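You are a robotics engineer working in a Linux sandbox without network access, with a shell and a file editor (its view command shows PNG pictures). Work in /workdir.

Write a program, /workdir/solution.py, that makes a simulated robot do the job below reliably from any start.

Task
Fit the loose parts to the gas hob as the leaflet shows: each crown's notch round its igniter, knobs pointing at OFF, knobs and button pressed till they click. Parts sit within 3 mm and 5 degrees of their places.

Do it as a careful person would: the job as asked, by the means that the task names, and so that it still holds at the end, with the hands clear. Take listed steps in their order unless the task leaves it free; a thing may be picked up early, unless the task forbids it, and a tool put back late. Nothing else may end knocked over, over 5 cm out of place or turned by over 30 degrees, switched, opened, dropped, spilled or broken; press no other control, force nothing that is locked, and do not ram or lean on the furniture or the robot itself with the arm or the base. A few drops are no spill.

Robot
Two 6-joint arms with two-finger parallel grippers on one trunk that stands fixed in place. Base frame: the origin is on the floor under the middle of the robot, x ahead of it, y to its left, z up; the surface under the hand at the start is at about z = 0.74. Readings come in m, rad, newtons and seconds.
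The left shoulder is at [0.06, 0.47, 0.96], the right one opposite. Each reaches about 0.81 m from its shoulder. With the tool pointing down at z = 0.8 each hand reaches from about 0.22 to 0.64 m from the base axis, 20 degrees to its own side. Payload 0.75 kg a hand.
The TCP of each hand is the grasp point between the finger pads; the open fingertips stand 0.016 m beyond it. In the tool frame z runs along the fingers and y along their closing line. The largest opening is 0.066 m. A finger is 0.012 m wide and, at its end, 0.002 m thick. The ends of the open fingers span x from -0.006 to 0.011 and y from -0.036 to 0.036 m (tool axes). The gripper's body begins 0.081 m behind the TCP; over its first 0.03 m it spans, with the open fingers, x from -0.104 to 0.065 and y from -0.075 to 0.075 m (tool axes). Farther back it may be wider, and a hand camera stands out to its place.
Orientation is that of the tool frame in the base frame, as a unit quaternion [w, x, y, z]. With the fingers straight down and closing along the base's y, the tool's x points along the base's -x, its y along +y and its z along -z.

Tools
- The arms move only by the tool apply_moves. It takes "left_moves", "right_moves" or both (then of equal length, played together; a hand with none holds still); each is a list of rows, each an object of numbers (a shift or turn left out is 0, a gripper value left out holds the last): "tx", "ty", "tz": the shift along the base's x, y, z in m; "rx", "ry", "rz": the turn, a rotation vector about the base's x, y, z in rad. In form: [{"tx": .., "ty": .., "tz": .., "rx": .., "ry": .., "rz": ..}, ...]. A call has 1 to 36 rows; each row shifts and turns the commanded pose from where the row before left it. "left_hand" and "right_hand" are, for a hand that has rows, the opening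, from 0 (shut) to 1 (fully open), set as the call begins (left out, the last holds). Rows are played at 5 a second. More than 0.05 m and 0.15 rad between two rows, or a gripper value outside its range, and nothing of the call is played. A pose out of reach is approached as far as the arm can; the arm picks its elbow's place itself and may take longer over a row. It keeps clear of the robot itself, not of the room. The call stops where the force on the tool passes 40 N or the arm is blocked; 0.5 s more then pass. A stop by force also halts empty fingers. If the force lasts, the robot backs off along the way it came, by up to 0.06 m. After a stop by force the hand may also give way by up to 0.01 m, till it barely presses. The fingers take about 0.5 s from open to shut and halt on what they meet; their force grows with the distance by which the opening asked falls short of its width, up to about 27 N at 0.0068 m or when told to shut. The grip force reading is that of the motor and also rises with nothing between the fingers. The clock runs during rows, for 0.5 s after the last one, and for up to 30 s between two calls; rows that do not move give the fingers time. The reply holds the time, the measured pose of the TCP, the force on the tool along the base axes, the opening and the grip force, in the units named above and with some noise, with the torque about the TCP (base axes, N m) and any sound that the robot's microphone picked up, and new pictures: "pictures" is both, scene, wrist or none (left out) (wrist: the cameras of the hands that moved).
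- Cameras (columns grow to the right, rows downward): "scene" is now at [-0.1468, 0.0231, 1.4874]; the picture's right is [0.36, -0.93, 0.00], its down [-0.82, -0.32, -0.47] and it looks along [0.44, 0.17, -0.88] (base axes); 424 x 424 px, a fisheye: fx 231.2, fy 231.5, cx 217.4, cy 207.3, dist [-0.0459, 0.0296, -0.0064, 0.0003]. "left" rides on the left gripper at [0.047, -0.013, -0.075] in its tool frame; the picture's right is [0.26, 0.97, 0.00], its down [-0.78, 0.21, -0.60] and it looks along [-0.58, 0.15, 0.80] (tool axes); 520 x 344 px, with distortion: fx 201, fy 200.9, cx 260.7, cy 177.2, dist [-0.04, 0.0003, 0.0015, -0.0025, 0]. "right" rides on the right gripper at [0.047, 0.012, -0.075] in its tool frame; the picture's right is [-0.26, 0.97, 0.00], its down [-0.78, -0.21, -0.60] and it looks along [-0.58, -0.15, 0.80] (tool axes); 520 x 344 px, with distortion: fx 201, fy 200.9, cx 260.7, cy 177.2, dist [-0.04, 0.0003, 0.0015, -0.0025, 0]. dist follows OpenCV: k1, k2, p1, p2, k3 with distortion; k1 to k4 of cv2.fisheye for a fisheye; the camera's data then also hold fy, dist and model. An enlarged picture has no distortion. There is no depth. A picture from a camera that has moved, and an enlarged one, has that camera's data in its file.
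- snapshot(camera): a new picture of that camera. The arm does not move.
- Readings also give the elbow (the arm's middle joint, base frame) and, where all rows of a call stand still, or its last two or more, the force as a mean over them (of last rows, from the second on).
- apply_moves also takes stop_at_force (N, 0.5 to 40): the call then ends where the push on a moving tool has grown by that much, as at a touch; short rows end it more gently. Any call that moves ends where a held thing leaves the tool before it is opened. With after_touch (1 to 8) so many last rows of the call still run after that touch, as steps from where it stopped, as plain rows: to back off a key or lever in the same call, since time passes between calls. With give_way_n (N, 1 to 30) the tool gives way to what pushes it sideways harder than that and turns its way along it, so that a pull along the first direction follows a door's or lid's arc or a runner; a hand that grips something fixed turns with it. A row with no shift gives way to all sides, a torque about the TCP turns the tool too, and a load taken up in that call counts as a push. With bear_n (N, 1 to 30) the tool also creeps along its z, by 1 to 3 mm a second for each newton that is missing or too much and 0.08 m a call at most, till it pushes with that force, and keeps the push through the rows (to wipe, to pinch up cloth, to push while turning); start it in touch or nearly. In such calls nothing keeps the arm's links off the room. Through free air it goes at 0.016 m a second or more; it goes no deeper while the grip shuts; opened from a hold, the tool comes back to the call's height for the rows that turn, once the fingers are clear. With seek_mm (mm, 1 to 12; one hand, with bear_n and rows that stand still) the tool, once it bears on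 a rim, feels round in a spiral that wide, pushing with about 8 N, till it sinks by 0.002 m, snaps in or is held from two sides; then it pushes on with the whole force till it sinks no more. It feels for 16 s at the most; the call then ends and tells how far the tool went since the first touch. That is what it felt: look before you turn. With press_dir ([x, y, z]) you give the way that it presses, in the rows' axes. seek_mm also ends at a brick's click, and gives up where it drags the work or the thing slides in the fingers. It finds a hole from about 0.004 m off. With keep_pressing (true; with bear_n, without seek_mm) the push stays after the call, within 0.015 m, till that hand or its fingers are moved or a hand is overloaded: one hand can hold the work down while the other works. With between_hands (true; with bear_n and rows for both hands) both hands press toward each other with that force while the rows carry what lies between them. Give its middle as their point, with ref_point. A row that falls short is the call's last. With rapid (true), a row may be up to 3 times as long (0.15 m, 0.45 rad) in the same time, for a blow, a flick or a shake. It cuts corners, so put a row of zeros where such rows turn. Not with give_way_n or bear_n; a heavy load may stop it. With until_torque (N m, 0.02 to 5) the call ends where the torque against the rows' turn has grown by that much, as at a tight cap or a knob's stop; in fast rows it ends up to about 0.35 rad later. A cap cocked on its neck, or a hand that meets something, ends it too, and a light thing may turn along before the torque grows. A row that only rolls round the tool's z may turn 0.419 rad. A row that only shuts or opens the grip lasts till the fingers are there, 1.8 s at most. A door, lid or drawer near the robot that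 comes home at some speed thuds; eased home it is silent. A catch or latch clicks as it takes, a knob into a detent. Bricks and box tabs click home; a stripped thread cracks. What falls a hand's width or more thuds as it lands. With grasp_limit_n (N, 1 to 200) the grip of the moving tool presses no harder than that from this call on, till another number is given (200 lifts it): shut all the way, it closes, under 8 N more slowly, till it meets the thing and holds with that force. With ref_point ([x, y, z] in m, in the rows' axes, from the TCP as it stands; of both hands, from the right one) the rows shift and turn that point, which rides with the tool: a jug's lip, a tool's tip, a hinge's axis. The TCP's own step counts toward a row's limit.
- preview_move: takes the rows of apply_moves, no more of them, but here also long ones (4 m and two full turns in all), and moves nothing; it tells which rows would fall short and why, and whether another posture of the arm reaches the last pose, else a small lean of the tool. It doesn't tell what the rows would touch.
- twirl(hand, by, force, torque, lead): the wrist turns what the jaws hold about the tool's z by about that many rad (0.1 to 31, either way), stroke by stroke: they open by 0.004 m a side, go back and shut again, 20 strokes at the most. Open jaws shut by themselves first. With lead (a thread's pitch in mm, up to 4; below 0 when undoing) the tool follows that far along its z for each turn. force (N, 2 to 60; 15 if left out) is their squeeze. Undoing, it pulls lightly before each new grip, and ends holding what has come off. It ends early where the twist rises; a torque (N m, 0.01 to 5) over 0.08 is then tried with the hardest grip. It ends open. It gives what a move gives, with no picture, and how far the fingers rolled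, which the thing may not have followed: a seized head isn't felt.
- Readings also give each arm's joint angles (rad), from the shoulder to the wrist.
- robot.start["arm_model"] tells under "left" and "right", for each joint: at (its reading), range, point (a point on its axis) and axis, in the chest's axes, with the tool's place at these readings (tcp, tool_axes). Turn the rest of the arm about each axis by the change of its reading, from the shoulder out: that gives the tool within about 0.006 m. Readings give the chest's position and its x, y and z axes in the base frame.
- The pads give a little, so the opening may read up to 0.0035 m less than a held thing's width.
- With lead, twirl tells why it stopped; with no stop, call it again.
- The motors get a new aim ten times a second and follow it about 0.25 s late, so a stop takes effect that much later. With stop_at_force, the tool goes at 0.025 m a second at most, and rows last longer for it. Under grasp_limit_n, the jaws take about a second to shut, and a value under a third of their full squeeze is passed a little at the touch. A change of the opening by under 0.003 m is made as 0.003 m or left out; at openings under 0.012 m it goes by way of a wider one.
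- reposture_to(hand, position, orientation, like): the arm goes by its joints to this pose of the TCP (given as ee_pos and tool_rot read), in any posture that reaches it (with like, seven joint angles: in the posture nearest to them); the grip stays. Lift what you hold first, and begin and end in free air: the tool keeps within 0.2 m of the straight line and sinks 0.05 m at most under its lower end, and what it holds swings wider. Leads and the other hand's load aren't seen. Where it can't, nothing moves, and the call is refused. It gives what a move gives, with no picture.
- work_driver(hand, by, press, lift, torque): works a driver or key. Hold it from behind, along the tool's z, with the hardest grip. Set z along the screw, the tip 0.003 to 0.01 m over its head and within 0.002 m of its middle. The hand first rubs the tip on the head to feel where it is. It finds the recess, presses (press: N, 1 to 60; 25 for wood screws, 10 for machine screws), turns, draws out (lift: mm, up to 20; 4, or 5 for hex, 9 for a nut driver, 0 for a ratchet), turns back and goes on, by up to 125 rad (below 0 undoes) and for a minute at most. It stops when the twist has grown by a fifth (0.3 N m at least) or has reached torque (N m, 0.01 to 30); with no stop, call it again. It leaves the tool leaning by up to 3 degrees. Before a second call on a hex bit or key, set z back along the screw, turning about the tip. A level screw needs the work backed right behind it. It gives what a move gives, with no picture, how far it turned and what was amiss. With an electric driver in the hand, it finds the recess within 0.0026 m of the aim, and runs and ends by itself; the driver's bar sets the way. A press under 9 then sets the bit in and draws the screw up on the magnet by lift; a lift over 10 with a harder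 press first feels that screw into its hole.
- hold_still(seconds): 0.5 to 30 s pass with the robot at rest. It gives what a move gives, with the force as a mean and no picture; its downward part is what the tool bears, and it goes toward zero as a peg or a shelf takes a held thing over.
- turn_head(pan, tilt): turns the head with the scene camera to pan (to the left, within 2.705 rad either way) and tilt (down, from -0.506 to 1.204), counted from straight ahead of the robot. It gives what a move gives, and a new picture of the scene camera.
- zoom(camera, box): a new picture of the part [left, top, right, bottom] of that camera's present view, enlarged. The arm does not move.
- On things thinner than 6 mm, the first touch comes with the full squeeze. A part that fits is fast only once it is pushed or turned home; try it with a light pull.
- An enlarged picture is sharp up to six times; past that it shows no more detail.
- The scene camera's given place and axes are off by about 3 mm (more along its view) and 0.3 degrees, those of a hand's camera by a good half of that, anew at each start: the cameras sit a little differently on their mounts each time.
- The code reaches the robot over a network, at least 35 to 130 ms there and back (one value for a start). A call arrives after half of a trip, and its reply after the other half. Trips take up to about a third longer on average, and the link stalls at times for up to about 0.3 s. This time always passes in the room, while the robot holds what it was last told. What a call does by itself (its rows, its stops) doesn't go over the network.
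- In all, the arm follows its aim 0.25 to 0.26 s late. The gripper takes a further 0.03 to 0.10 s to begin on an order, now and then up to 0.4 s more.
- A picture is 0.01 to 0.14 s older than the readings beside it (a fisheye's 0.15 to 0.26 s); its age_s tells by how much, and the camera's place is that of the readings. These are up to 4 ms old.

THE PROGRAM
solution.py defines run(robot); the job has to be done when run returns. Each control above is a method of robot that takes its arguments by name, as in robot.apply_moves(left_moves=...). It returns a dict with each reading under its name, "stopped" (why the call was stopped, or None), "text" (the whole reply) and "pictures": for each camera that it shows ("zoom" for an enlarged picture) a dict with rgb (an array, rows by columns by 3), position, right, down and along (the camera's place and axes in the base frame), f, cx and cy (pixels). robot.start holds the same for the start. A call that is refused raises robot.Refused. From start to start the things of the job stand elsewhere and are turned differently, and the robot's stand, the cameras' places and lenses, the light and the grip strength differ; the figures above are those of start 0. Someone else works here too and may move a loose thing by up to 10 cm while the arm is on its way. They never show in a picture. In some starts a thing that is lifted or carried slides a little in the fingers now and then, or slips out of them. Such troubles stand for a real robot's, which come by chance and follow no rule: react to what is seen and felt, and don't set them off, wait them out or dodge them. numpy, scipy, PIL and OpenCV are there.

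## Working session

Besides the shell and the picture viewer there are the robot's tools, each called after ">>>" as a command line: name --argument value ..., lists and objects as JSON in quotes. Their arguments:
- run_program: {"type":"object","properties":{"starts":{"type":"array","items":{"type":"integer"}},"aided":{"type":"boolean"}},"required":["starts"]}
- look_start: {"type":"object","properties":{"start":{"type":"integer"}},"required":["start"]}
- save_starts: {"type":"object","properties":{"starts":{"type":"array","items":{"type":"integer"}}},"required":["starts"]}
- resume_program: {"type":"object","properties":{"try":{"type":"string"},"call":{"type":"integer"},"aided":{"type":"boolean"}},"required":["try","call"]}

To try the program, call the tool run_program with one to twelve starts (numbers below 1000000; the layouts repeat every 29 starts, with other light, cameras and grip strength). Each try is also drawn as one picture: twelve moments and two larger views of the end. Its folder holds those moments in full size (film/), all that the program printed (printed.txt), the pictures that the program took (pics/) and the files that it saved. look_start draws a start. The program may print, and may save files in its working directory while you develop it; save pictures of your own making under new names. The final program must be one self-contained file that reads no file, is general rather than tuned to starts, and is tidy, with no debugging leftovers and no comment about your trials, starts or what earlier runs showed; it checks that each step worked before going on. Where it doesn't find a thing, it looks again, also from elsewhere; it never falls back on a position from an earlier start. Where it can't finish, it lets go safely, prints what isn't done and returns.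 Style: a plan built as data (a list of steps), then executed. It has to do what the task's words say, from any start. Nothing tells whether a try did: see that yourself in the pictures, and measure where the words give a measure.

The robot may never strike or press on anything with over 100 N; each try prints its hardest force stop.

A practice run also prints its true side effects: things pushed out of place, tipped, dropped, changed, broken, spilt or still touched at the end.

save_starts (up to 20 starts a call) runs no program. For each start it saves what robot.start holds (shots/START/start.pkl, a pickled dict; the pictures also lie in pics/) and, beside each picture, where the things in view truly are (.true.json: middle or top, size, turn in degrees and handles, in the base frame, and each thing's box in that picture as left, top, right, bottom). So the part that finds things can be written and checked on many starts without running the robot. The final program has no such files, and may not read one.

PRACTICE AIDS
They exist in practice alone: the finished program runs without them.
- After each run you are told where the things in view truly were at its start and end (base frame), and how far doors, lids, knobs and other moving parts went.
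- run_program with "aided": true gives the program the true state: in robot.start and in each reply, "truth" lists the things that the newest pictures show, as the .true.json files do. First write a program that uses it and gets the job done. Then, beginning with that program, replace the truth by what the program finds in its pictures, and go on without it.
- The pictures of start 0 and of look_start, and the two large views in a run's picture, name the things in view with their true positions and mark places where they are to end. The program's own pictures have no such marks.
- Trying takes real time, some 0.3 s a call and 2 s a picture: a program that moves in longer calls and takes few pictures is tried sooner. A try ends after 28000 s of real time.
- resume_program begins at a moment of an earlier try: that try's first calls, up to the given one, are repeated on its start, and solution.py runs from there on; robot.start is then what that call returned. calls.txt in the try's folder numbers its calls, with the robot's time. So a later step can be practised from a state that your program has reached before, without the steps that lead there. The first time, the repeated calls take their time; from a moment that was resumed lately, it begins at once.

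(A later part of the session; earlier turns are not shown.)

>>> run_program --starts '[186,187,188,189,190,191,192,193,194,196,197,198]'

```text
start 186: the program ran to its end; ended at 1307 s after 937 calls; force stops 0; side effects: none; picture: runs/057_start186/film.png
truly, at the start (base frame, m): medium burner crown middle [0.593, 0.088, 0.751], turned 134.0 degrees; medium burner cap middle [0.517, -0.207, 0.746], turned -65.0 degrees; pan support middle [0.322, 0.787, 0.763], turned -79.0 degrees; medium burner crown middle [0.29, 0.062, 0.751], turned -170.0 degrees; medium burner cap middle [0.566, -0.035, 0.746], turned 135.0 degrees; pan support middle [0.545, 0.788, 0.763], turned -78.0 degrees; small burner crown middle [0.426, 0.036, 0.751], turned 137.0 degrees; small burner cap middle [0.286, -0.034, 0.746], turned -107.0 degrees; pan support middle [0.489, 0.985, 0.763], turned 154.0 degrees; hob knob middle [0.379, -0.068, 0.752], turned -8.0 degrees; hob knob middle [0.32, -0.143, 0.752], turned -12.0 degrees; hob knob middle [0.483, -0.06, 0.752], turned 74.0 degrees; spark button cap middle [0.39, -0.14, 0.748], turned -60.0 degrees; gas hob middle [0.44, 0.4, 0.773], turned -90.0 degrees
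truly, at the end (base frame, m): medium burner crown middle [0.527, 0.265, 0.798], turned -90.0 degrees; medium burner cap middle [0.527, 0.544, 0.81], turned -25.0 degrees; pan support middle [0.527, 0.265, 0.809], turned -180.0 degrees; medium burner crown middle [0.527, 0.545, 0.798], turned -91.0 degrees; medium burner cap middle [0.526, 0.265, 0.81], turned -164.0 degrees; pan support middle [0.353, 0.459, 0.809], turned 180.0 degrees; small burner crown middle [0.352, 0.459, 0.798], turned -89.0 degrees; small burner cap middle [0.351, 0.459, 0.81], turned 178.0 degrees; pan support middle [0.528, 0.545, 0.809], turned 91.0 degrees; hob knob middle [0.302, 0.315, 0.801], turned -90.0 degrees; hob knob middle [0.302, 0.26, 0.801], turned -89.0 degrees; hob knob middle [0.302, 0.205, 0.801], turned -89.0 degrees; spark button cap middle [0.385, 0.205, 0.797], turned 151.0 degrees; gas hob middle [0.44, 0.4, 0.773], turned -90.0 degrees

start 187: the program ran to its end; ended at 1577 s after 1014 calls; force stops 0; side effects: none; picture: runs/057_start187/film.png
truly, at the start (base frame, m): medium burner crown middle [0.563, -0.024, 0.751], turned 177.0 degrees; medium burner cap middle [0.684, -0.155, 0.746], turned -39.0 degrees; pan support middle [0.38, 0.657, 0.763], turned -84.0 degrees; medium burner crown middle [0.35, -0.017, 0.751], turned -134.0 degrees; medium burner cap middle [0.447, -0.315, 0.746], turned -58.0 degrees; pan support middle [0.57, 0.643, 0.763], turned -78.0 degrees; small burner crown middle [0.468, -0.007, 0.751], turned -103.0 degrees; small burner cap middle [0.359, -0.128, 0.746], turned -14.0 degrees; pan support middle [0.44, 0.853, 0.763], turned -137.0 degrees; hob knob middle [0.308, -0.205, 0.752], turned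 -171.0 degrees; hob knob middle [0.427, -0.207, 0.752], turned 39.0 degrees; hob knob middle [0.511, -0.176, 0.752], turned -145.0 degrees; spark button cap middle [0.481, -0.117, 0.748], turned -44.0 degrees; gas hob middle [0.49, 0.3, 0.773], turned -90.0 degrees
truly, at the end (base frame, m): medium burner crown middle [0.579, 0.165, 0.798], turned -89.0 degrees; medium burner cap middle [0.579, 0.165, 0.81], turned -8.0 degrees; pan support middle [0.401, 0.361, 0.809], turned -180.0 degrees; medium burner crown middle [0.579, 0.445, 0.798], turned -90.0 degrees; medium burner cap middle [0.58, 0.445, 0.81], turned 131.0 degrees; pan support middle [0.579, 0.444, 0.809], turned 180.0 degrees; small burner crown middle [0.402, 0.361, 0.798], turned -90.0 degrees; small burner cap middle [0.402, 0.361, 0.81], turned 107.0 degrees; pan support middle [0.577, 0.165, 0.809], turned 90.0 degrees; hob knob middle [0.352, 0.105, 0.801], turned -89.0 degrees; hob knob middle [0.352, 0.215, 0.801], turned -90.0 degrees; hob knob middle [0.352, 0.16, 0.801], turned -92.0 degrees; spark button cap middle [0.435, 0.105, 0.797], turned -17.0 degrees; gas hob middle [0.49, 0.3, 0.773], turned -90.0 degrees

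start 188: the program ran to its end; ended at 1388 s after 948 calls; force stops 0; side effects: none; picture: runs/057_start188/film.png
truly, at the start (base frame, m): medium burner crown middle [0.586, -0.029, 0.751], turned -94.0 degrees; medium burner cap middle [0.385, -0.114, 0.746], turned -87.0 degrees; pan support middle [0.359, 0.735, 0.763], turned 95.0 degrees; medium burner crown middle [0.288, -0.02, 0.751], turned -116.0 degrees; medium burner cap middle [0.689, -0.219, 0.746], turned -20.0 degrees; pan support middle [0.583, 0.654, 0.763], turned 76.0 degrees; small burner crown middle [0.486, -0.068, 0.751], turned -60.0 degrees; small burner cap middle [0.588, -0.297, 0.746], turned -174.0 degrees; pan support middle [0.555, 0.872, 0.763], turned -86.0 degrees; hob knob middle [0.288, -0.137, 0.752], turned 11.0 degrees; hob knob middle [0.434, -0.325, 0.752], turned 107.0 degrees; hob knob middle [0.416, -0.227, 0.752], turned -64.0 degrees; spark button cap middle [0.334, -0.285, 0.748], turned -128.0 degrees; gas hob middle [0.44, 0.3, 0.773], turned -90.0 degrees
truly, at the end (base frame, m): medium burner crown middle [0.528, 0.165, 0.798], turned -90.0 degrees; medium burner cap middle [0.528, 0.444, 0.81], turned -176.0 degrees; pan support middle [0.353, 0.359, 0.809], turned 0.0 degrees; medium burner crown middle [0.528, 0.444, 0.798], turned -90.0 degrees; medium burner cap middle [0.529, 0.164, 0.81], turned 91.0 degrees; pan support middle [0.529, 0.164, 0.809], turned 0.0 degrees; small burner crown middle [0.352, 0.36, 0.798], turned -90.0 degrees; small burner cap middle [0.352, 0.36, 0.81], turned -41.0 degrees; pan support middle [0.528, 0.446, 0.809], turned -90.0 degrees; hob knob middle [0.302, 0.16, 0.801], turned -91.0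 degrees; hob knob middle [0.302, 0.105, 0.801], turned -90.0 degrees; hob knob middle [0.302, 0.215, 0.801], turned -88.0 degrees; spark button cap middle [0.385, 0.105, 0.797], turned 151.0 degrees; gas hob middle [0.44, 0.3, 0.773], turned -90.0 degrees

start 189: the program ran to its end; ended at 2025 s after 1118 calls; force stops 0; side effects: none; picture: runs/057_start189/film.png
truly, at the start (base frame, m): medium burner crown middle [0.567, -0.052, 0.751], turned -105.0 degrees; medium burner cap middle [0.473, -0.186, 0.746], turned -91.0 degrees; pan support middle [0.401, 0.627, 0.763], turned -90.0 degrees; medium burner crown middle [0.336, -0.087, 0.751], turned 65.0 degrees; medium burner cap middle [0.674, -0.147, 0.746], turned 180.0 degrees; pan support middle [0.615, 0.604, 0.763], turned -84.0 degrees; small burner crown middle [0.448, -0.084, 0.751], turned -130.0 degrees; small burner cap middle [0.565, -0.161, 0.746], turned -86.0 degrees; hob knob middle [0.322, -0.184, 0.752], turned -151.0 degrees; hob knob middle [0.345, -0.262, 0.752], turned -165.0 degrees; hob knob middle [0.629, -0.262, 0.752], turned -108.0 degrees; spark button cap middle [0.461, -0.343, 0.748], turned 8.0 degrees; gas hob middle [0.49, 0.25, 0.773], turned -90.0 degrees
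truly, at the end (base frame, m): medium burner crown middle [0.578, 0.115, 0.798], turned -90.0 degrees; medium burner cap middle [0.578, 0.396, 0.81], turned -46.0 degrees; pan support middle [0.401, 0.311, 0.809], turned -180.0 degrees; medium burner crown middle [0.577, 0.395, 0.798], turned -89.0 degrees; medium burner cap middle [0.721, -0.108, 0.746], turned 178.0 degrees; pan support middle [0.579, 0.395, 0.809], turned 180.0 degrees; small burner crown middle [0.403, 0.31, 0.798], turned -90.0 degrees; small burner cap middle [0.403, 0.31, 0.81], turned 20.0 degrees; pan support middle [0.633, 0.816, 0.763], turned 4.0 degrees; hob knob middle [0.352, 0.165, 0.801], turned -90.0 degrees; hob knob middle [0.352, 0.11, 0.801], turned -92.0 degrees; hob knob middle [0.352, 0.055, 0.801], turned -89.0 degrees; spark button cap middle [0.435, 0.055, 0.797], turned 79.0 degrees; gas hob middle [0.49, 0.25, 0.773], turned -90.0 degrees
Not done: rear right cap (no medium cap was found that a hand can get at)
Not done: rear right pan support (not seen to be right)

start 190: the program ran to its end; ended at 1186 s after 823 calls; force stops 0; side effects: none; picture: runs/057_start190/film.png
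truly, at the start (base frame, m): medium burner crown middle [0.562, 0.047, 0.751], turned 17.0 degrees; medium burner cap middle [0.412, -0.084, 0.746], turned -100.0 degrees; pan support middle [0.322, 0.691, 0.763], turned -84.0 degrees; medium burner crown middle [0.288, 0.012, 0.751], turned -177.0 degrees; medium burner cap middle [0.542, -0.155, 0.746], turned 172.0 degrees; pan support middle [0.601, 0.74, 0.763], turned -161.0 degrees; small burner crown middle [0.507, -0.053, 0.751], turned 91.0 degrees; small burner cap middle [0.415, 0.022, 0.746], turned 150.0 degrees; pan support middle [0.467, 0.941, 0.763], turned -80.0 degrees; hob knob middle [0.281, -0.107, 0.752], turned -10.0 degrees; hob knob middle [0.376, -0.162, 0.752], turned -81.0 degrees; hob knob middle [0.519, -0.242, 0.752], turned 178.0 degrees; spark button cap middle [0.31, -0.231, 0.748], turned 157.0 degrees; gas hob middle [0.44, 0.35, 0.773], turned -90.0 degrees
truly, at the end (base frame, m): medium burner crown middle [0.527, 0.216, 0.798], turned -90.0 degrees; medium burner cap middle [0.526, 0.495, 0.81], turned -70.0 degrees; pan support middle [0.528, 0.214, 0.809], turned -180.0 degrees; medium burner crown middle [0.527, 0.495, 0.798], turned -90.0 degrees; medium burner cap middle [0.527, 0.216, 0.81], turned -55.0 degrees; pan support middle [0.351, 0.41, 0.809], turned -90.0 degrees; small burner crown middle [0.353, 0.409, 0.798], turned -90.0 degrees; small burner cap middle [0.353, 0.409, 0.81], turned 45.0 degrees; pan support middle [0.527, 0.494, 0.809], turned -180.0 degrees; hob knob middle [0.302, 0.265, 0.801], turned -91.0 degrees; hob knob middle [0.302, 0.21, 0.801], turned -90.0 degrees; hob knob middle [0.302, 0.155, 0.801], turned -91.0 degrees; spark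 button cap middle [0.385, 0.155, 0.797], turned 67.0 degrees; gas hob middle [0.44, 0.35, 0.773], turned -90.0 degrees

start 191: the program ran to its end; ended at 1219 s after 809 calls; force stops 0; side effects: none; picture: runs/057_start191/film.png
truly, at the start (base frame, m): medium burner crown middle [0.57, 0.029, 0.751], turned 36.0 degrees; medium burner cap middle [0.535, -0.212, 0.746], turned 51.0 degrees; pan support middle [0.28, 0.705, 0.763], turned -80.0 degrees; medium burner crown middle [0.345, 0.0, 0.751], turned -103.0 degrees; medium burner cap middle [0.558, -0.088, 0.746], turned 120.0 degrees; pan support middle [0.525, 0.714, 0.763], turned -92.0 degrees; small burner crown middle [0.439, 0.015, 0.751], turned -177.0 degrees; small burner cap middle [0.34, -0.288, 0.746], turned 59.0 degrees; pan support middle [0.452, 0.908, 0.763], turned 138.0 degrees; hob knob middle [0.302, -0.219, 0.752], turned -87.0 degrees; hob knob middle [0.391, -0.086, 0.752], turned -8.0 degrees; hob knob middle [0.315, -0.137, 0.752], turned -155.0 degrees; gas hob middle [0.39, 0.35, 0.773], turned -90.0 degrees; gas hob leaflet middle [0.746, 0.263, 0.873], turned -92.0 degrees
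truly, at the end (base frame, m): medium burner crown middle [0.479, 0.215, 0.798], turned -90.0 degrees; medium burner cap middle [0.479, 0.495, 0.81], turned -160.0 degrees; pan support middle [0.301, 0.411, 0.809], turned -180.0 degrees; medium burner crown middle [0.479, 0.495, 0.798], turned -89.0 degrees; medium burner cap middle [0.479, 0.215, 0.81], turned -45.0 degrees; pan support middle [0.477, 0.215, 0.809], turned 180.0 degrees; small burner crown middle [0.303, 0.41, 0.798], turned -90.0 degrees; small burner cap middle [0.303, 0.41, 0.81], turned 15.0 degrees; pan support middle [0.477, 0.496, 0.809], turned -180.0 degrees; hob knob middle [0.252, 0.155, 0.801], turned -91.0 degrees; hob knob middle [0.252, 0.21, 0.801], turned -89.0 degrees; hob knob middle [0.252, 0.265, 0.801], turned -89.0 degrees; spark button cap middle [0.335, 0.155, 0.797], turned -129.0 degrees; gas hob middle [0.39, 0.35, 0.773], turned -90.0 degrees

start 192: the program ran to its end; ended at 1404 s after 922 calls; force stops 0; side effects: none; picture: runs/057_start192/film.png
truly, at the start (base frame, m): medium burner crown middle [0.628, 0.075, 0.751], turned 89.0 degrees; medium burner cap middle [0.301, -0.051, 0.746], turned -108.0 degrees; pan support middle [0.308, 0.856, 0.763], turned 166.0 degrees; medium burner crown middle [0.3, 0.06, 0.751], turned 4.0 degrees; medium burner cap middle [0.509, -0.199, 0.746], turned 37.0 degrees; pan support middle [0.572, 0.783, 0.763], turned 101.0 degrees; small burner crown middle [0.473, 0.065, 0.751], turned 128.0 degrees; small burner cap middle [0.497, -0.05, 0.746], turned -39.0 degrees; pan support middle [0.511, 0.979, 0.763], turned 8.0 degrees; hob knob middle [0.382, -0.018, 0.752], turned -12.0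 degrees; hob knob middle [0.301, -0.127, 0.752], turned -98.0 degrees; hob knob middle [0.346, -0.194, 0.752], turned -117.0 degrees; spark button cap middle [0.624, -0.182, 0.748], turned -149.0 degrees; gas hob middle [0.44, 0.4, 0.773], turned -90.0 degrees
truly, at the end (base frame, m): medium burner crown middle [0.529, 0.265, 0.798], turned -89.0 degrees; medium burner cap middle [0.528, 0.544, 0.81], turned -32.0 degrees; pan support middle [0.527, 0.265, 0.809], turned 90.0 degrees; medium burner crown middle [0.529, 0.544, 0.798], turned -90.0 degrees; medium burner cap middle [0.53, 0.264, 0.81], turned 82.0 degrees; pan support middle [0.352, 0.459, 0.809], turned 180.0 degrees; small burner crown middle [0.352, 0.46, 0.798], turned -90.0 degrees; small burner cap middle [0.351, 0.459, 0.81], turned 117.0 degrees; pan support middle [0.528, 0.544, 0.809], turned -90.0 degrees; hob knob middle [0.302, 0.315, 0.801], turned -90.0 degrees; hob knob middle [0.302, 0.26, 0.801], turned -90.0 degrees; hob knob middle [0.302, 0.205, 0.801], turned -90.0 degrees; spark button cap middle [0.385, 0.205, 0.797], turned -60.0 degrees; gas hob middle [0.44, 0.4, 0.773], turned -90.0 degrees

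start 193: the program ran to its end; ended at 1290 s after 885 calls; force stops 0; side effects: none; picture: runs/057_start193/film.png
truly, at the start (base frame, m): medium burner crown middle [0.514, -0.036, 0.751], turned 92.0 degrees; medium burner cap middle [0.302, -0.206, 0.746], turned -97.0 degrees; pan support middle [0.296, 0.799, 0.763], turned -70.0 degrees; medium burner crown middle [0.323, -0.022, 0.751], turned -80.0 degrees; medium burner cap middle [0.498, -0.142, 0.746], turned 30.0 degrees; pan support middle [0.551, 0.656, 0.763], turned 145.0 degrees; small burner crown middle [0.43, -0.013, 0.751], turned -85.0 degrees; small burner cap middle [0.554, -0.306, 0.746], turned 27.0 degrees; pan support middle [0.546, 0.852, 0.763], turned 3.0 degrees; hob knob middle [0.326, -0.286, 0.752], turned -73.0 degrees; hob knob middle [0.379, -0.121, 0.752], turned -172.0 degrees; hob knob middle [0.407, -0.215, 0.752], turned -91.0 degrees; spark button cap middle [0.617, -0.047, 0.748], turned 118.0 degrees; gas hob middle [0.44, 0.3, 0.773], turned -90.0 degrees
truly, at the end (base frame, m): medium burner crown middle [0.528, 0.165, 0.798], turned -90.0 degrees; medium burner cap middle [0.527, 0.445, 0.81], turned 53.0 degrees; pan support middle [0.351, 0.359, 0.809], turned -180.0 degrees; medium burner crown middle [0.527, 0.445, 0.798], turned -90.0 degrees; medium burner cap middle [0.528, 0.165, 0.81], turned 150.0 degrees; pan support middle [0.528, 0.165, 0.809], turned 90.0 degrees; small burner crown middle [0.353, 0.361, 0.798], turned -90.0 degrees; small burner cap middle [0.353, 0.361, 0.81], turned -116.0 degrees; pan support middle [0.529, 0.444, 0.809], turned -90.0 degrees; hob knob middle [0.302, 0.105, 0.801], turned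 -90.0 degrees; hob knob middle [0.302, 0.16, 0.801], turned -90.0 degrees; hob knob middle [0.302, 0.215, 0.801], turned -90.0 degrees; spark button cap middle [0.385, 0.105, 0.797], turned 164.0 degrees; gas hob middle [0.44, 0.3, 0.773], turned -90.0 degrees

start 194: the program ran to its end; ended at 1463 s after 1006 calls; force stops 0; side effects: none; picture: runs/057_start194/film.png
truly, at the start (base frame, m): medium burner crown middle [0.577, -0.052, 0.751], turned 159.0 degrees; medium burner cap middle [0.521, -0.17, 0.746], turned 57.0 degrees; pan support middle [0.412, 0.632, 0.763], turned -83.0 degrees; medium burner crown middle [0.365, -0.075, 0.751], turned -153.0 degrees; medium burner cap middle [0.591, -0.33, 0.746], turned 171.0 degrees; pan support middle [0.646, 0.61, 0.763], turned 72.0 degrees; small burner crown middle [0.465, -0.04, 0.751], turned -97.0 degrees; small burner cap middle [0.406, -0.201, 0.746], turned -14.0 degrees; pan support middle [0.522, 0.828, 0.763], turned -27.0 degrees; hob knob middle [0.333, -0.165, 0.752], turned -145.0 degrees; hob knob middle [0.305, -0.23, 0.752], turned 86.0 degrees; hob knob middle [0.493, -0.297, 0.752], turned -31.0 degrees; spark button cap middle [0.662, -0.228, 0.748], turned 128.0 degrees; gas hob middle [0.49, 0.25, 0.773], turned -90.0 degrees
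truly, at the end (base frame, m): medium burner crown middle [0.579, 0.114, 0.798], turned -90.0 degrees; medium burner cap middle [0.58, 0.114, 0.81], turned 58.0 degrees; pan support middle [0.402, 0.309, 0.809], turned 180.0 degrees; medium burner crown middle [0.579, 0.395, 0.798], turned -90.0 degrees; medium burner cap middle [0.578, 0.395, 0.81], turned -129.0 degrees; pan support middle [0.579, 0.395, 0.809], turned 0.0 degrees; small burner crown middle [0.402, 0.31, 0.798], turned -91.0 degrees; small burner cap middle [0.402, 0.31, 0.81], turned 46.0 degrees; pan support middle [0.579, 0.114, 0.809], turned -90.0 degrees; hob knob middle [0.352, 0.165, 0.801], turned -91.0 degrees; hob knob middle [0.352, 0.055, 0.801], turned -89.0 degrees; hob knob middle [0.352, 0.11, 0.801], turned -90.0 degrees; spark button cap middle [0.435, 0.055, 0.797], turned 173.0 degrees; gas hob middle [0.49, 0.25, 0.773], turned -90.0 degrees

start 196: the program ran to its end; ended at 1360 s after 902 calls; force stops 0; side effects: none; picture: runs/057_start196/film.png
truly, at the start (base frame, m): medium burner crown middle [0.604, -0.082, 0.751], turned 178.0 degrees; medium burner cap middle [0.49, -0.367, 0.746], turned -99.0 degrees; pan support middle [0.42, 0.595, 0.763], turned -73.0 degrees; medium burner crown middle [0.337, -0.095, 0.751], turned 124.0 degrees; medium burner cap middle [0.638, -0.179, 0.746], turned -18.0 degrees; pan support middle [0.674, 0.658, 0.763], turned -112.0 degrees; small burner crown middle [0.471, -0.046, 0.751], turned -23.0 degrees; small burner cap middle [0.483, -0.136, 0.746], turned -160.0 degrees; pan support middle [0.462, 0.783, 0.763], turned 176.0 degrees; hob knob middle [0.371, -0.219, 0.752], turned 20.0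 degrees; hob knob middle [0.387, -0.35, 0.752], turned -43.0 degrees; hob knob middle [0.542, -0.241, 0.752], turned -8.0 degrees; spark button cap middle [0.313, -0.205, 0.748], turned 105.0 degrees; gas hob middle [0.49, 0.25, 0.773], turned -90.0 degrees
truly, at the end (base frame, m): medium burner crown middle [0.578, 0.115, 0.798], turned -90.0 degrees; medium burner cap middle [0.576, 0.394, 0.81], turned -24.0 degrees; pan support middle [0.401, 0.31, 0.809], turned 180.0 degrees; medium burner crown middle [0.577, 0.395, 0.798], turned -90.0 degrees; medium burner cap middle [0.578, 0.115, 0.81], turned 136.0 degrees; pan support middle [0.579, 0.395, 0.809], turned -180.0 degrees; small burner crown middle [0.402, 0.31, 0.798], turned -90.0 degrees; small burner cap middle [0.402, 0.31, 0.81], turned -10.0 degrees; pan support middle [0.579, 0.114, 0.809], turned 180.0 degrees; hob knob middle [0.352, 0.165, 0.801], turned -89.0 degrees; hob knob middle [0.352, 0.11, 0.801], turned -90.0 degrees; hob knob middle [0.352, 0.055, 0.801], turned -89.0 degrees; spark button cap middle [0.435, 0.055, 0.797], turned 146.0 degrees; gas hob middle [0.49, 0.25, 0.773], turned -90.0 degrees

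start 197: the program ran to its end; ended at 1376 s after 914 calls; force stops 0; side effects: none; picture: runs/057_start197/film.png
truly, at the start (base frame, m): medium burner crown middle [0.627, -0.145, 0.751], turned -99.0 degrees; medium burner cap middle [0.418, -0.222, 0.746], turned -5.0 degrees; pan support middle [0.322, 0.571, 0.763], turned -82.0 degrees; medium burner crown middle [0.32, -0.163, 0.751], turned -170.0 degrees; medium burner cap middle [0.609, -0.412, 0.746], turned 123.0 degrees; pan support middle [0.503, 0.599, 0.763], turned -86.0 degrees; small burner crown middle [0.507, -0.115, 0.751], turned -50.0 degrees; small burner cap middle [0.443, -0.321, 0.746], turned 22.0 degrees; pan support middle [0.449, 0.779, 0.763], turned 166.0 degrees; hob knob middle [0.409, -0.147, 0.752], turned 125.0 degrees; hob knob middle [0.403, -0.415, 0.752], turned -139.0 degrees; hob knob middle [0.332, -0.268, 0.752], turned -76.0 degrees; spark button cap middle [0.541, -0.29, 0.748], turned -162.0 degrees; gas hob middle [0.44, 0.2, 0.773], turned -90.0 degrees
truly, at the end (base frame, m): medium burner crown middle [0.529, 0.066, 0.798], turned -90.0 degrees; medium burner cap middle [0.529, 0.345, 0.81], turned 25.0 degrees; pan support middle [0.529, 0.344, 0.809], turned 180.0 degrees; medium burner crown middle [0.528, 0.345, 0.798], turned -90.0 degrees; medium burner cap middle [0.529, 0.066, 0.81], turned 123.0 degrees; pan support middle [0.351, 0.26, 0.809], turned 180.0 degrees; small burner crown middle [0.352, 0.26, 0.798], turned -90.0 degrees; small burner cap middle [0.352, 0.259, 0.81], turned 127.0 degrees; pan support middle [0.528, 0.064, 0.809], turned -1.0 degrees; hob knob middle [0.302, 0.115, 0.801], turned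 -90.0 degrees; hob knob middle [0.302, 0.005, 0.801], turned -90.0 degrees; hob knob middle [0.302, 0.06, 0.801], turned -90.0 degrees; spark button cap middle [0.385, 0.005, 0.797], turned -79.0 degrees

start 198: the program ran to its end; ended at 1388 s after 940 calls; force stops 0; side effects: none; picture: runs/057_start198/film.png
truly, at the start (base frame, m): medium burner crown middle [0.577, -0.065, 0.751], turned -80.0 degrees; medium burner cap middle [0.525, -0.199, 0.746], turned 154.0 degrees; pan support middle [0.381, 0.602, 0.763], turned -88.0 degrees; medium burner crown middle [0.363, -0.096, 0.751], turned -84.0 degrees; medium burner cap middle [0.687, -0.148, 0.746], turned -123.0 degrees; pan support middle [0.66, 0.614, 0.763], turned -91.0 degrees; small burner crown middle [0.454, -0.044, 0.751], turned -98.0 degrees; small burner cap middle [0.579, -0.322, 0.746], turned 26.0 degrees; pan support middle [0.457, 0.824, 0.763], turned -71.0 degrees; hob knob middle [0.378, -0.283, 0.752], turned 64.0 degrees; hob knob middle [0.355, -0.198, 0.752], turned 96.0 degrees; hob knob middle [0.416, -0.218, 0.752], turned 12.0 degrees; spark button cap middle [0.458, -0.357, 0.748], turned 59.0 degrees; gas hob middle [0.49, 0.25, 0.773], turned -90.0 degrees
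truly, at the end (base frame, m): medium burner crown middle [0.577, 0.115, 0.798], turned -90.0 degrees; medium burner cap middle [0.577, 0.396, 0.81], turned -71.0 degrees; pan support middle [0.401, 0.31, 0.809], turned 180.0 degrees; medium burner crown middle [0.577, 0.396, 0.798], turned -89.0 degrees; medium burner cap middle [0.576, 0.115, 0.81], turned -92.0 degrees; pan support middle [0.579, 0.395, 0.809], turned 180.0 degrees; small burner crown middle [0.402, 0.31, 0.798], turned -90.0 degrees; small burner cap middle [0.401, 0.31, 0.81], turned 101.0 degrees; pan support middle [0.578, 0.114, 0.809], turned 180.0 degrees; hob knob middle [0.352, 0.056, 0.801], turned -91.0 degrees; hob knob middle [0.352, 0.166, 0.801], turned -91.0 degrees; hob knob middle [0.352, 0.111, 0.801], turned -90.0 degrees; spark button cap middle [0.435, 0.055, 0.797], turned 139.0 degrees
```

```bash
cd /workdir; ls runs/057_start189 | head; ls runs/057_start189/pics | wc -l; head -5 runs/057_start189/calls.txt | cut -c1-300; wc -l runs/057_start189/calls.txt; cat dev/hook.py
```

```text
calls.txt
film
film.png
pics
printed.txt
solution.py
778
1 7.0 s apply_moves
2 10.1 s apply_moves
3 11.2 s turn_head
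4 11.4 s zoom
5 12.0 s zoom
1118 runs/057_start189/calls.txt

# ---- debug hooks (never part of the final program)
import pickle, time, functools, traceback
np.set_printoptions(precision=4, suppress=True, linewidth=200)
_log = open('log.txt', 'w'); _st = dict(n=0, calls=0, pic=0, t0=time.time(), job=None, depth=0, truth=[], thob=None)
def LOG(*a): print('%4d' % _st['calls'], ' ' * _st['depth'], *a, file=_log, flush=True)
def md(g): return '[' + ' '.join('%.1f' % v for v in np.asarray(g) * [1e3, 1e3, 1e3, 57.3, 57.3, 57.3][:len(g)]) + ']'
def _dump(p):
    d = {k: v for k, v in p.__dict__.items() if k not in ('rgb', '_blurred', 'hidden')}; d['hidden'] = np.packbits(p.hidden); return d
def _wrap(owner, name, after=None, before=None):
    f = getattr(owner, name) if not isinstance(owner, dict) else owner.get(name)
    if f is None: return
    def g(*a, **k):
        pre = before(*a, **k) if before else None
        _st['depth'] += 1
        try: r = f(*a, **k)
        except Trouble:
            _st['insettle'] = _st['inpart'] = _st['inspot'] = False; raise
        finally: _st['depth'] -= 1
        if after: after(r, pre, *a, **k)
        return r
    if isinstance(owner, dict): owner[name] = g
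    else: setattr(owner, name, g)
def _note_truth(r):
    t = r.get('truth')
    if t is None: return
    if isinstance(t, dict): t = t.get('things', [x for v in t.values() if isinstance(v, list) for x in v])
    _st['truth'] = t
    for x in t:
        if x['name'] == 'gas hob' and _st['thob'] is None: _st['thob'] = np.array(x['centre'])
def _call(r, pre, self, name, **k):
    _st['calls'] += 1
    if _st['calls'] > _st.get('limit', 1500): raise RuntimeError('call limit')
    if r.get('stopped'): LOG('STOPPED', name, r['stopped'])
    for line in r.get('text', '').split('\n'):
        if any(w in line.lower() for w in ('heard', 'short')): LOG('TEXT', line[:220])
    if name in ('zoom', 'snapshot', 'turn_head'): _note_truth(r)
_wrap(Link, 'call', _call)
_TN = {'small crown': ('small burner crown', -90), 'medium crown': ('medium burner crown', -90), 'small cap': ('small burner cap', 0), 'medium cap': ('medium burner cap', 0), 'pan support': ('pan support', 45), 'knob': ('hob knob', 90), 'spark button': ('spark button cap', 0)}
def _vs(job, part):
    """believed middle (hob frame, z absolute) and its error against the truth"""
    rel = inverse(job.room.hob) @ part.place; mid = carry(rel, part.kind.height / 2 * UP); mid[2] += job.room.hob[2, 3]
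    s = 'at %s yaw %.1f tilt %.1f' % (md(mid), heading(rel) / DEG, lean(rel) / DEG)
    name, off = _TN[part.kind.proper.name]; s = type(part.kind).__name__ + ' ' + s if part.kind.proper is not part.kind else s
    T = [t for t in _st['truth'] if t['name'] == name]
    if not T or _st['thob'] is None: return s
    P = [np.array(t['centre']) - _st['thob'] * [1, 1, 0] for t in T]; k = np.argmin(norm(np.array(P) - mid)); t = T[k]
    dy = wrap(heading(rel) - (t['yaw'] + off) * DEG, part.kind.period) / DEG if part.kind.period else 0
    return s + ' TRUE %s yaw %.0f tilt %.0f ERR %s %.1f' % (md(P[k]), wrap((t['yaw'] + off) * DEG) / DEG, t['tilt'], md(mid - P[k]), dy)
def _pic(r, pre, self, camera, box=None):
    r.number = _st['calls']; r.name = camera if box is None else 'zoom'
_wrap(Link, 'picture', _pic)
_fits = open('fits.pkl', 'wb')
def _sname(shape):
    if shape is HOB_SHAPE: return 'hob'
    for k in KINDS + [t for k in KINDS for t in k.toppled]:
        if shape is k.shape or shape is k.outline: return k.name + ('' if k.proper is k else ' ' + type(k).__name__)
    return 'other'
def _rec(pics, shape, fit, e, c, note=''):
    if not hasattr(pics[0], 'number'): return
    pickle.dump(dict(pics=[_dump(p) for p in pics], shape=_sname(shape), rows=shape.rows if _sname(shape) == 'other' else None, solids=shape.solids, place=fit.place, e=e, c=c, matched=fit.matched, count=fit.count, note=note, call=_st['calls'], truth=_st['truth']), _fits); _fits.flush()
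    R = np.kron(np.eye(2), pics[0].camera[:3, :3])
    LOG('fit', pics[0].number, _sname(shape), 'm%.2f n%.0f' % (fit.matched, fit.count), md(R @ gap(e, fit.place)), note)
def _fs(r, pre, pics, shape, e, c, *a, **k):
    if not _st.get('inpart'): _rec(pics, shape, r, e, c)
_wrap(globals(), 'fit_shape', _fs)
_wrap(globals(), 'fit_under_cap', lambda r, pre, pic, kind, *a: _rec([pic], kind.shape, r, r.place, np.eye(6), 'capped'))
_wrap(Kind, 'turn_by_mark', lambda r, *a: _st.update(mark=r[1]))
def _fp0(*a, **k): _st['inpart'] = True; _st['mark'] = 0
def _fp(r, pre, kind, pic, e, c, *a, **k):
    _st['inpart'] = False
    if not _st.get('inspot') or kind.looks_right(pic, *r): _rec([pic], kind.shape, r[0], e, c, 'mark %.2f' % _st['mark'] + ' spot' * bool(_st.get('inspot')))
_wrap(Kind, 'fit', _fp, _fp0); _wrap(OnSide, 'fit', _fp, _fp0)
_wrap(globals(), 'spot', lambda *a, **k: _st.update(inspot=False), lambda *a, **k: _st.update(inspot=True))
def _mv(r, pre, self, tool, *a, **k):
    LOG('settle' if isinstance(r, bool) else 'line', r if isinstance(r, bool) else '', md(gap(tool, self.tool)), 'F', self.wrench[:3].round(0), 'n', _st['calls'] - pre) if (isinstance(r, bool) or not _st.get('insettle')) else None
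    if isinstance(r, bool): _st['insettle'] = False
def _se0(*a, **k): _st['insettle'] = True; return _st['calls']
_wrap(Arm, 'settle', _mv, _se0); _wrap(Arm, 'line', _mv, lambda *a, **k: _st['calls'])
_wrap(Arm, 'grip', lambda r, pre, self, o, **k: LOG('grip %.1f -> %.1f' % (o * 1e3, self.opening * 1e3), md(gap(pre, self.tool))), lambda self, *a, **k: self.tool)
_wrap(Arm, 'push', lambda r, pre, self, p, f: LOG('push', f, md(gap(pre, self.tool)), self.wrench[:3].round(0)), lambda self, *a, **k: self.tool)
_wrap(Arm, 'feel_for_hole', lambda r, pre, self, *a: LOG('SEEK', md(gap(pre, self.tool)), self.wrench[:3].round(0)), lambda self, *a, **k: self.tool)
def _rel(job, p): return md(np.r_[(inverse(job.room.hob) @ p)[:3, 3], turn_of(p[:3, :3])])
_wrap(Job, 'cross', lambda r, pre, self, arm, goal, *a, **k: LOG('cross', arm.name, goal[:3, 3].round(3), 'miss', md(gap(goal, arm.tool))))
def _leg(self, leg, *a):
    t = leg.part.place @ leg.grasp
    LOG('LEG', leg.arm.name, leg.part.kind.name, 'from', _rel(self, leg.part.place), 'to', _rel(self, leg.goal), 'final' if leg.final else 'relay', 'cost %.1f tilt %.0f' % (leg.cost, np.arccos(min(1, -t[2, 2])) / DEG), 'q', leg.arm.joints_for(t)[0].round(2))
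_wrap(Job, 'approach', None, _leg)
_wrap(Job, 'do', lambda r, pre, self, step: LOG('END', step.name, step in self.done, '%.0fs' % (time.time() - _st['t0'])), lambda self, step: LOG('STEP', step.name))
def _prep(r, pre, self):
    LOG('HOB', self.room.hob[:3, 3], '%.2f' % (heading(self.room.hob) / DEG), _st['thob'], 'leaflet', _rel(self, self.room.leaflet), [(a.errors[:9].round(3), round(a.mount_matched, 2)) for a in self.arms])
    for p in self.room.parts: LOG('part', p.kind.name, _rel(self, p.place), p.turn_known)
_wrap(Job, 'survey', _prep, lambda self: _note_truth(self.link.robot.start))
def _in0(*a, **k): _st['insettle'] = True
def _steer(r, pre, self, point, target, **k):
    _st['insettle'] = False
    LOG('steer', md(carry(self.tool, point) - target), 'dz %.1f' % (1e3 * (target[2] - pre)), 'F', self.wrench[:3].round(0))
_wrap(Arm, 'steer', _steer, lambda self, point, *a, **k: (_in0(), carry(self.tool, point)[2])[1])
_wrap(Job, 'measure', lambda r, pre, self, arm, part, *a, **k: LOG('MEASURE', part.kind.name, r, part.turn_known, _vs(self, part)))
_wrap(Job, 'measure_held', lambda r, pre, self: LOG('HELD', self.held.part.kind.name, 'slid', md(gap(pre, self.held.grip)), _vs(self, self.held.part)), lambda self: self.held.grip)
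_wrap(Job, 'insert', lambda r, pre, self, step, goal: LOG('INSERTED', step.name, r, md(gap(goal, self.held.part.place))))
_wrap(Job, 'remedy', lambda r, pre, self, step, part: LOG('CHECK', step.name, ('ok' if not r else 'press' if r == self.press_home else 'REMEDY'), md(np.r_[step.offset(self.room, part)[0], step.offset(self.room, part)[1:]]), _vs(self, part).partition('TRUE')[2]))
for _n in ('twist', 'press_home', 'put_aside', 'find', 'uncover'): _wrap(Job, _n, None, lambda *a, _n=_n, **k: LOG('ACT', _n))
_wrap(Job, 'adopt', lambda r, pre, self, s, **k: LOG('ADOPT', len(s), 'sightings ->', [(p.kind.name, _rel(self, p.place)) for p in self.room.parts if p not in pre] if not k else len(self.room.parts)), lambda self, *a, **k: list(self.room.parts))
_scans = open('scans.pkl', 'wb')
def _scan(self, pic, centre):
    pickle.dump(dict(pic=_dump(pic), centre=centre, hob=self.room.hob, leaflet=self.room.leaflet, missing=[k.name for k in self.missing()], parts=[(_sname(p.kind.shape), p.place) for p in self.room.parts], truth=_st['truth'], thob=_st['thob'], lost=self.lost_at), _scans); _scans.flush()
_wrap(Job, 'scan', None, _scan)
_Tr = Trouble.__init__
def _tr(self, *a): _Tr(self, *a); LOG('TROUBLE', *a)
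Trouble.__init__ = _tr
_run = run
def run(robot):
    try: _run(robot)
    except Exception: LOG('CRASH', traceback.format_exc()); raise
    LOG('FINISHED %.0fs' % (time.time() - _st['t0']), 'clock', robot.hold_still(seconds=0.5)['clock'])
_wrap(globals(), 'choose_drag', lambda r, *a: LOG('ACT drag', 'cost %.1f' % r.cost))
_do_rec = Job.recover
for _n in ('recover', 'part_for', 'inspect', 'bring', 'twist', 'press_home', 'uncover', 'survey'):
    def _mk(f):
        def g(*a, **k):
            try: return f(*a, **k)
            except ValueError: LOG('CRASH (caught)', traceback.format_exc()); raise
        return g
    setattr(Job, _n, _mk(getattr(Job, _n)))
```

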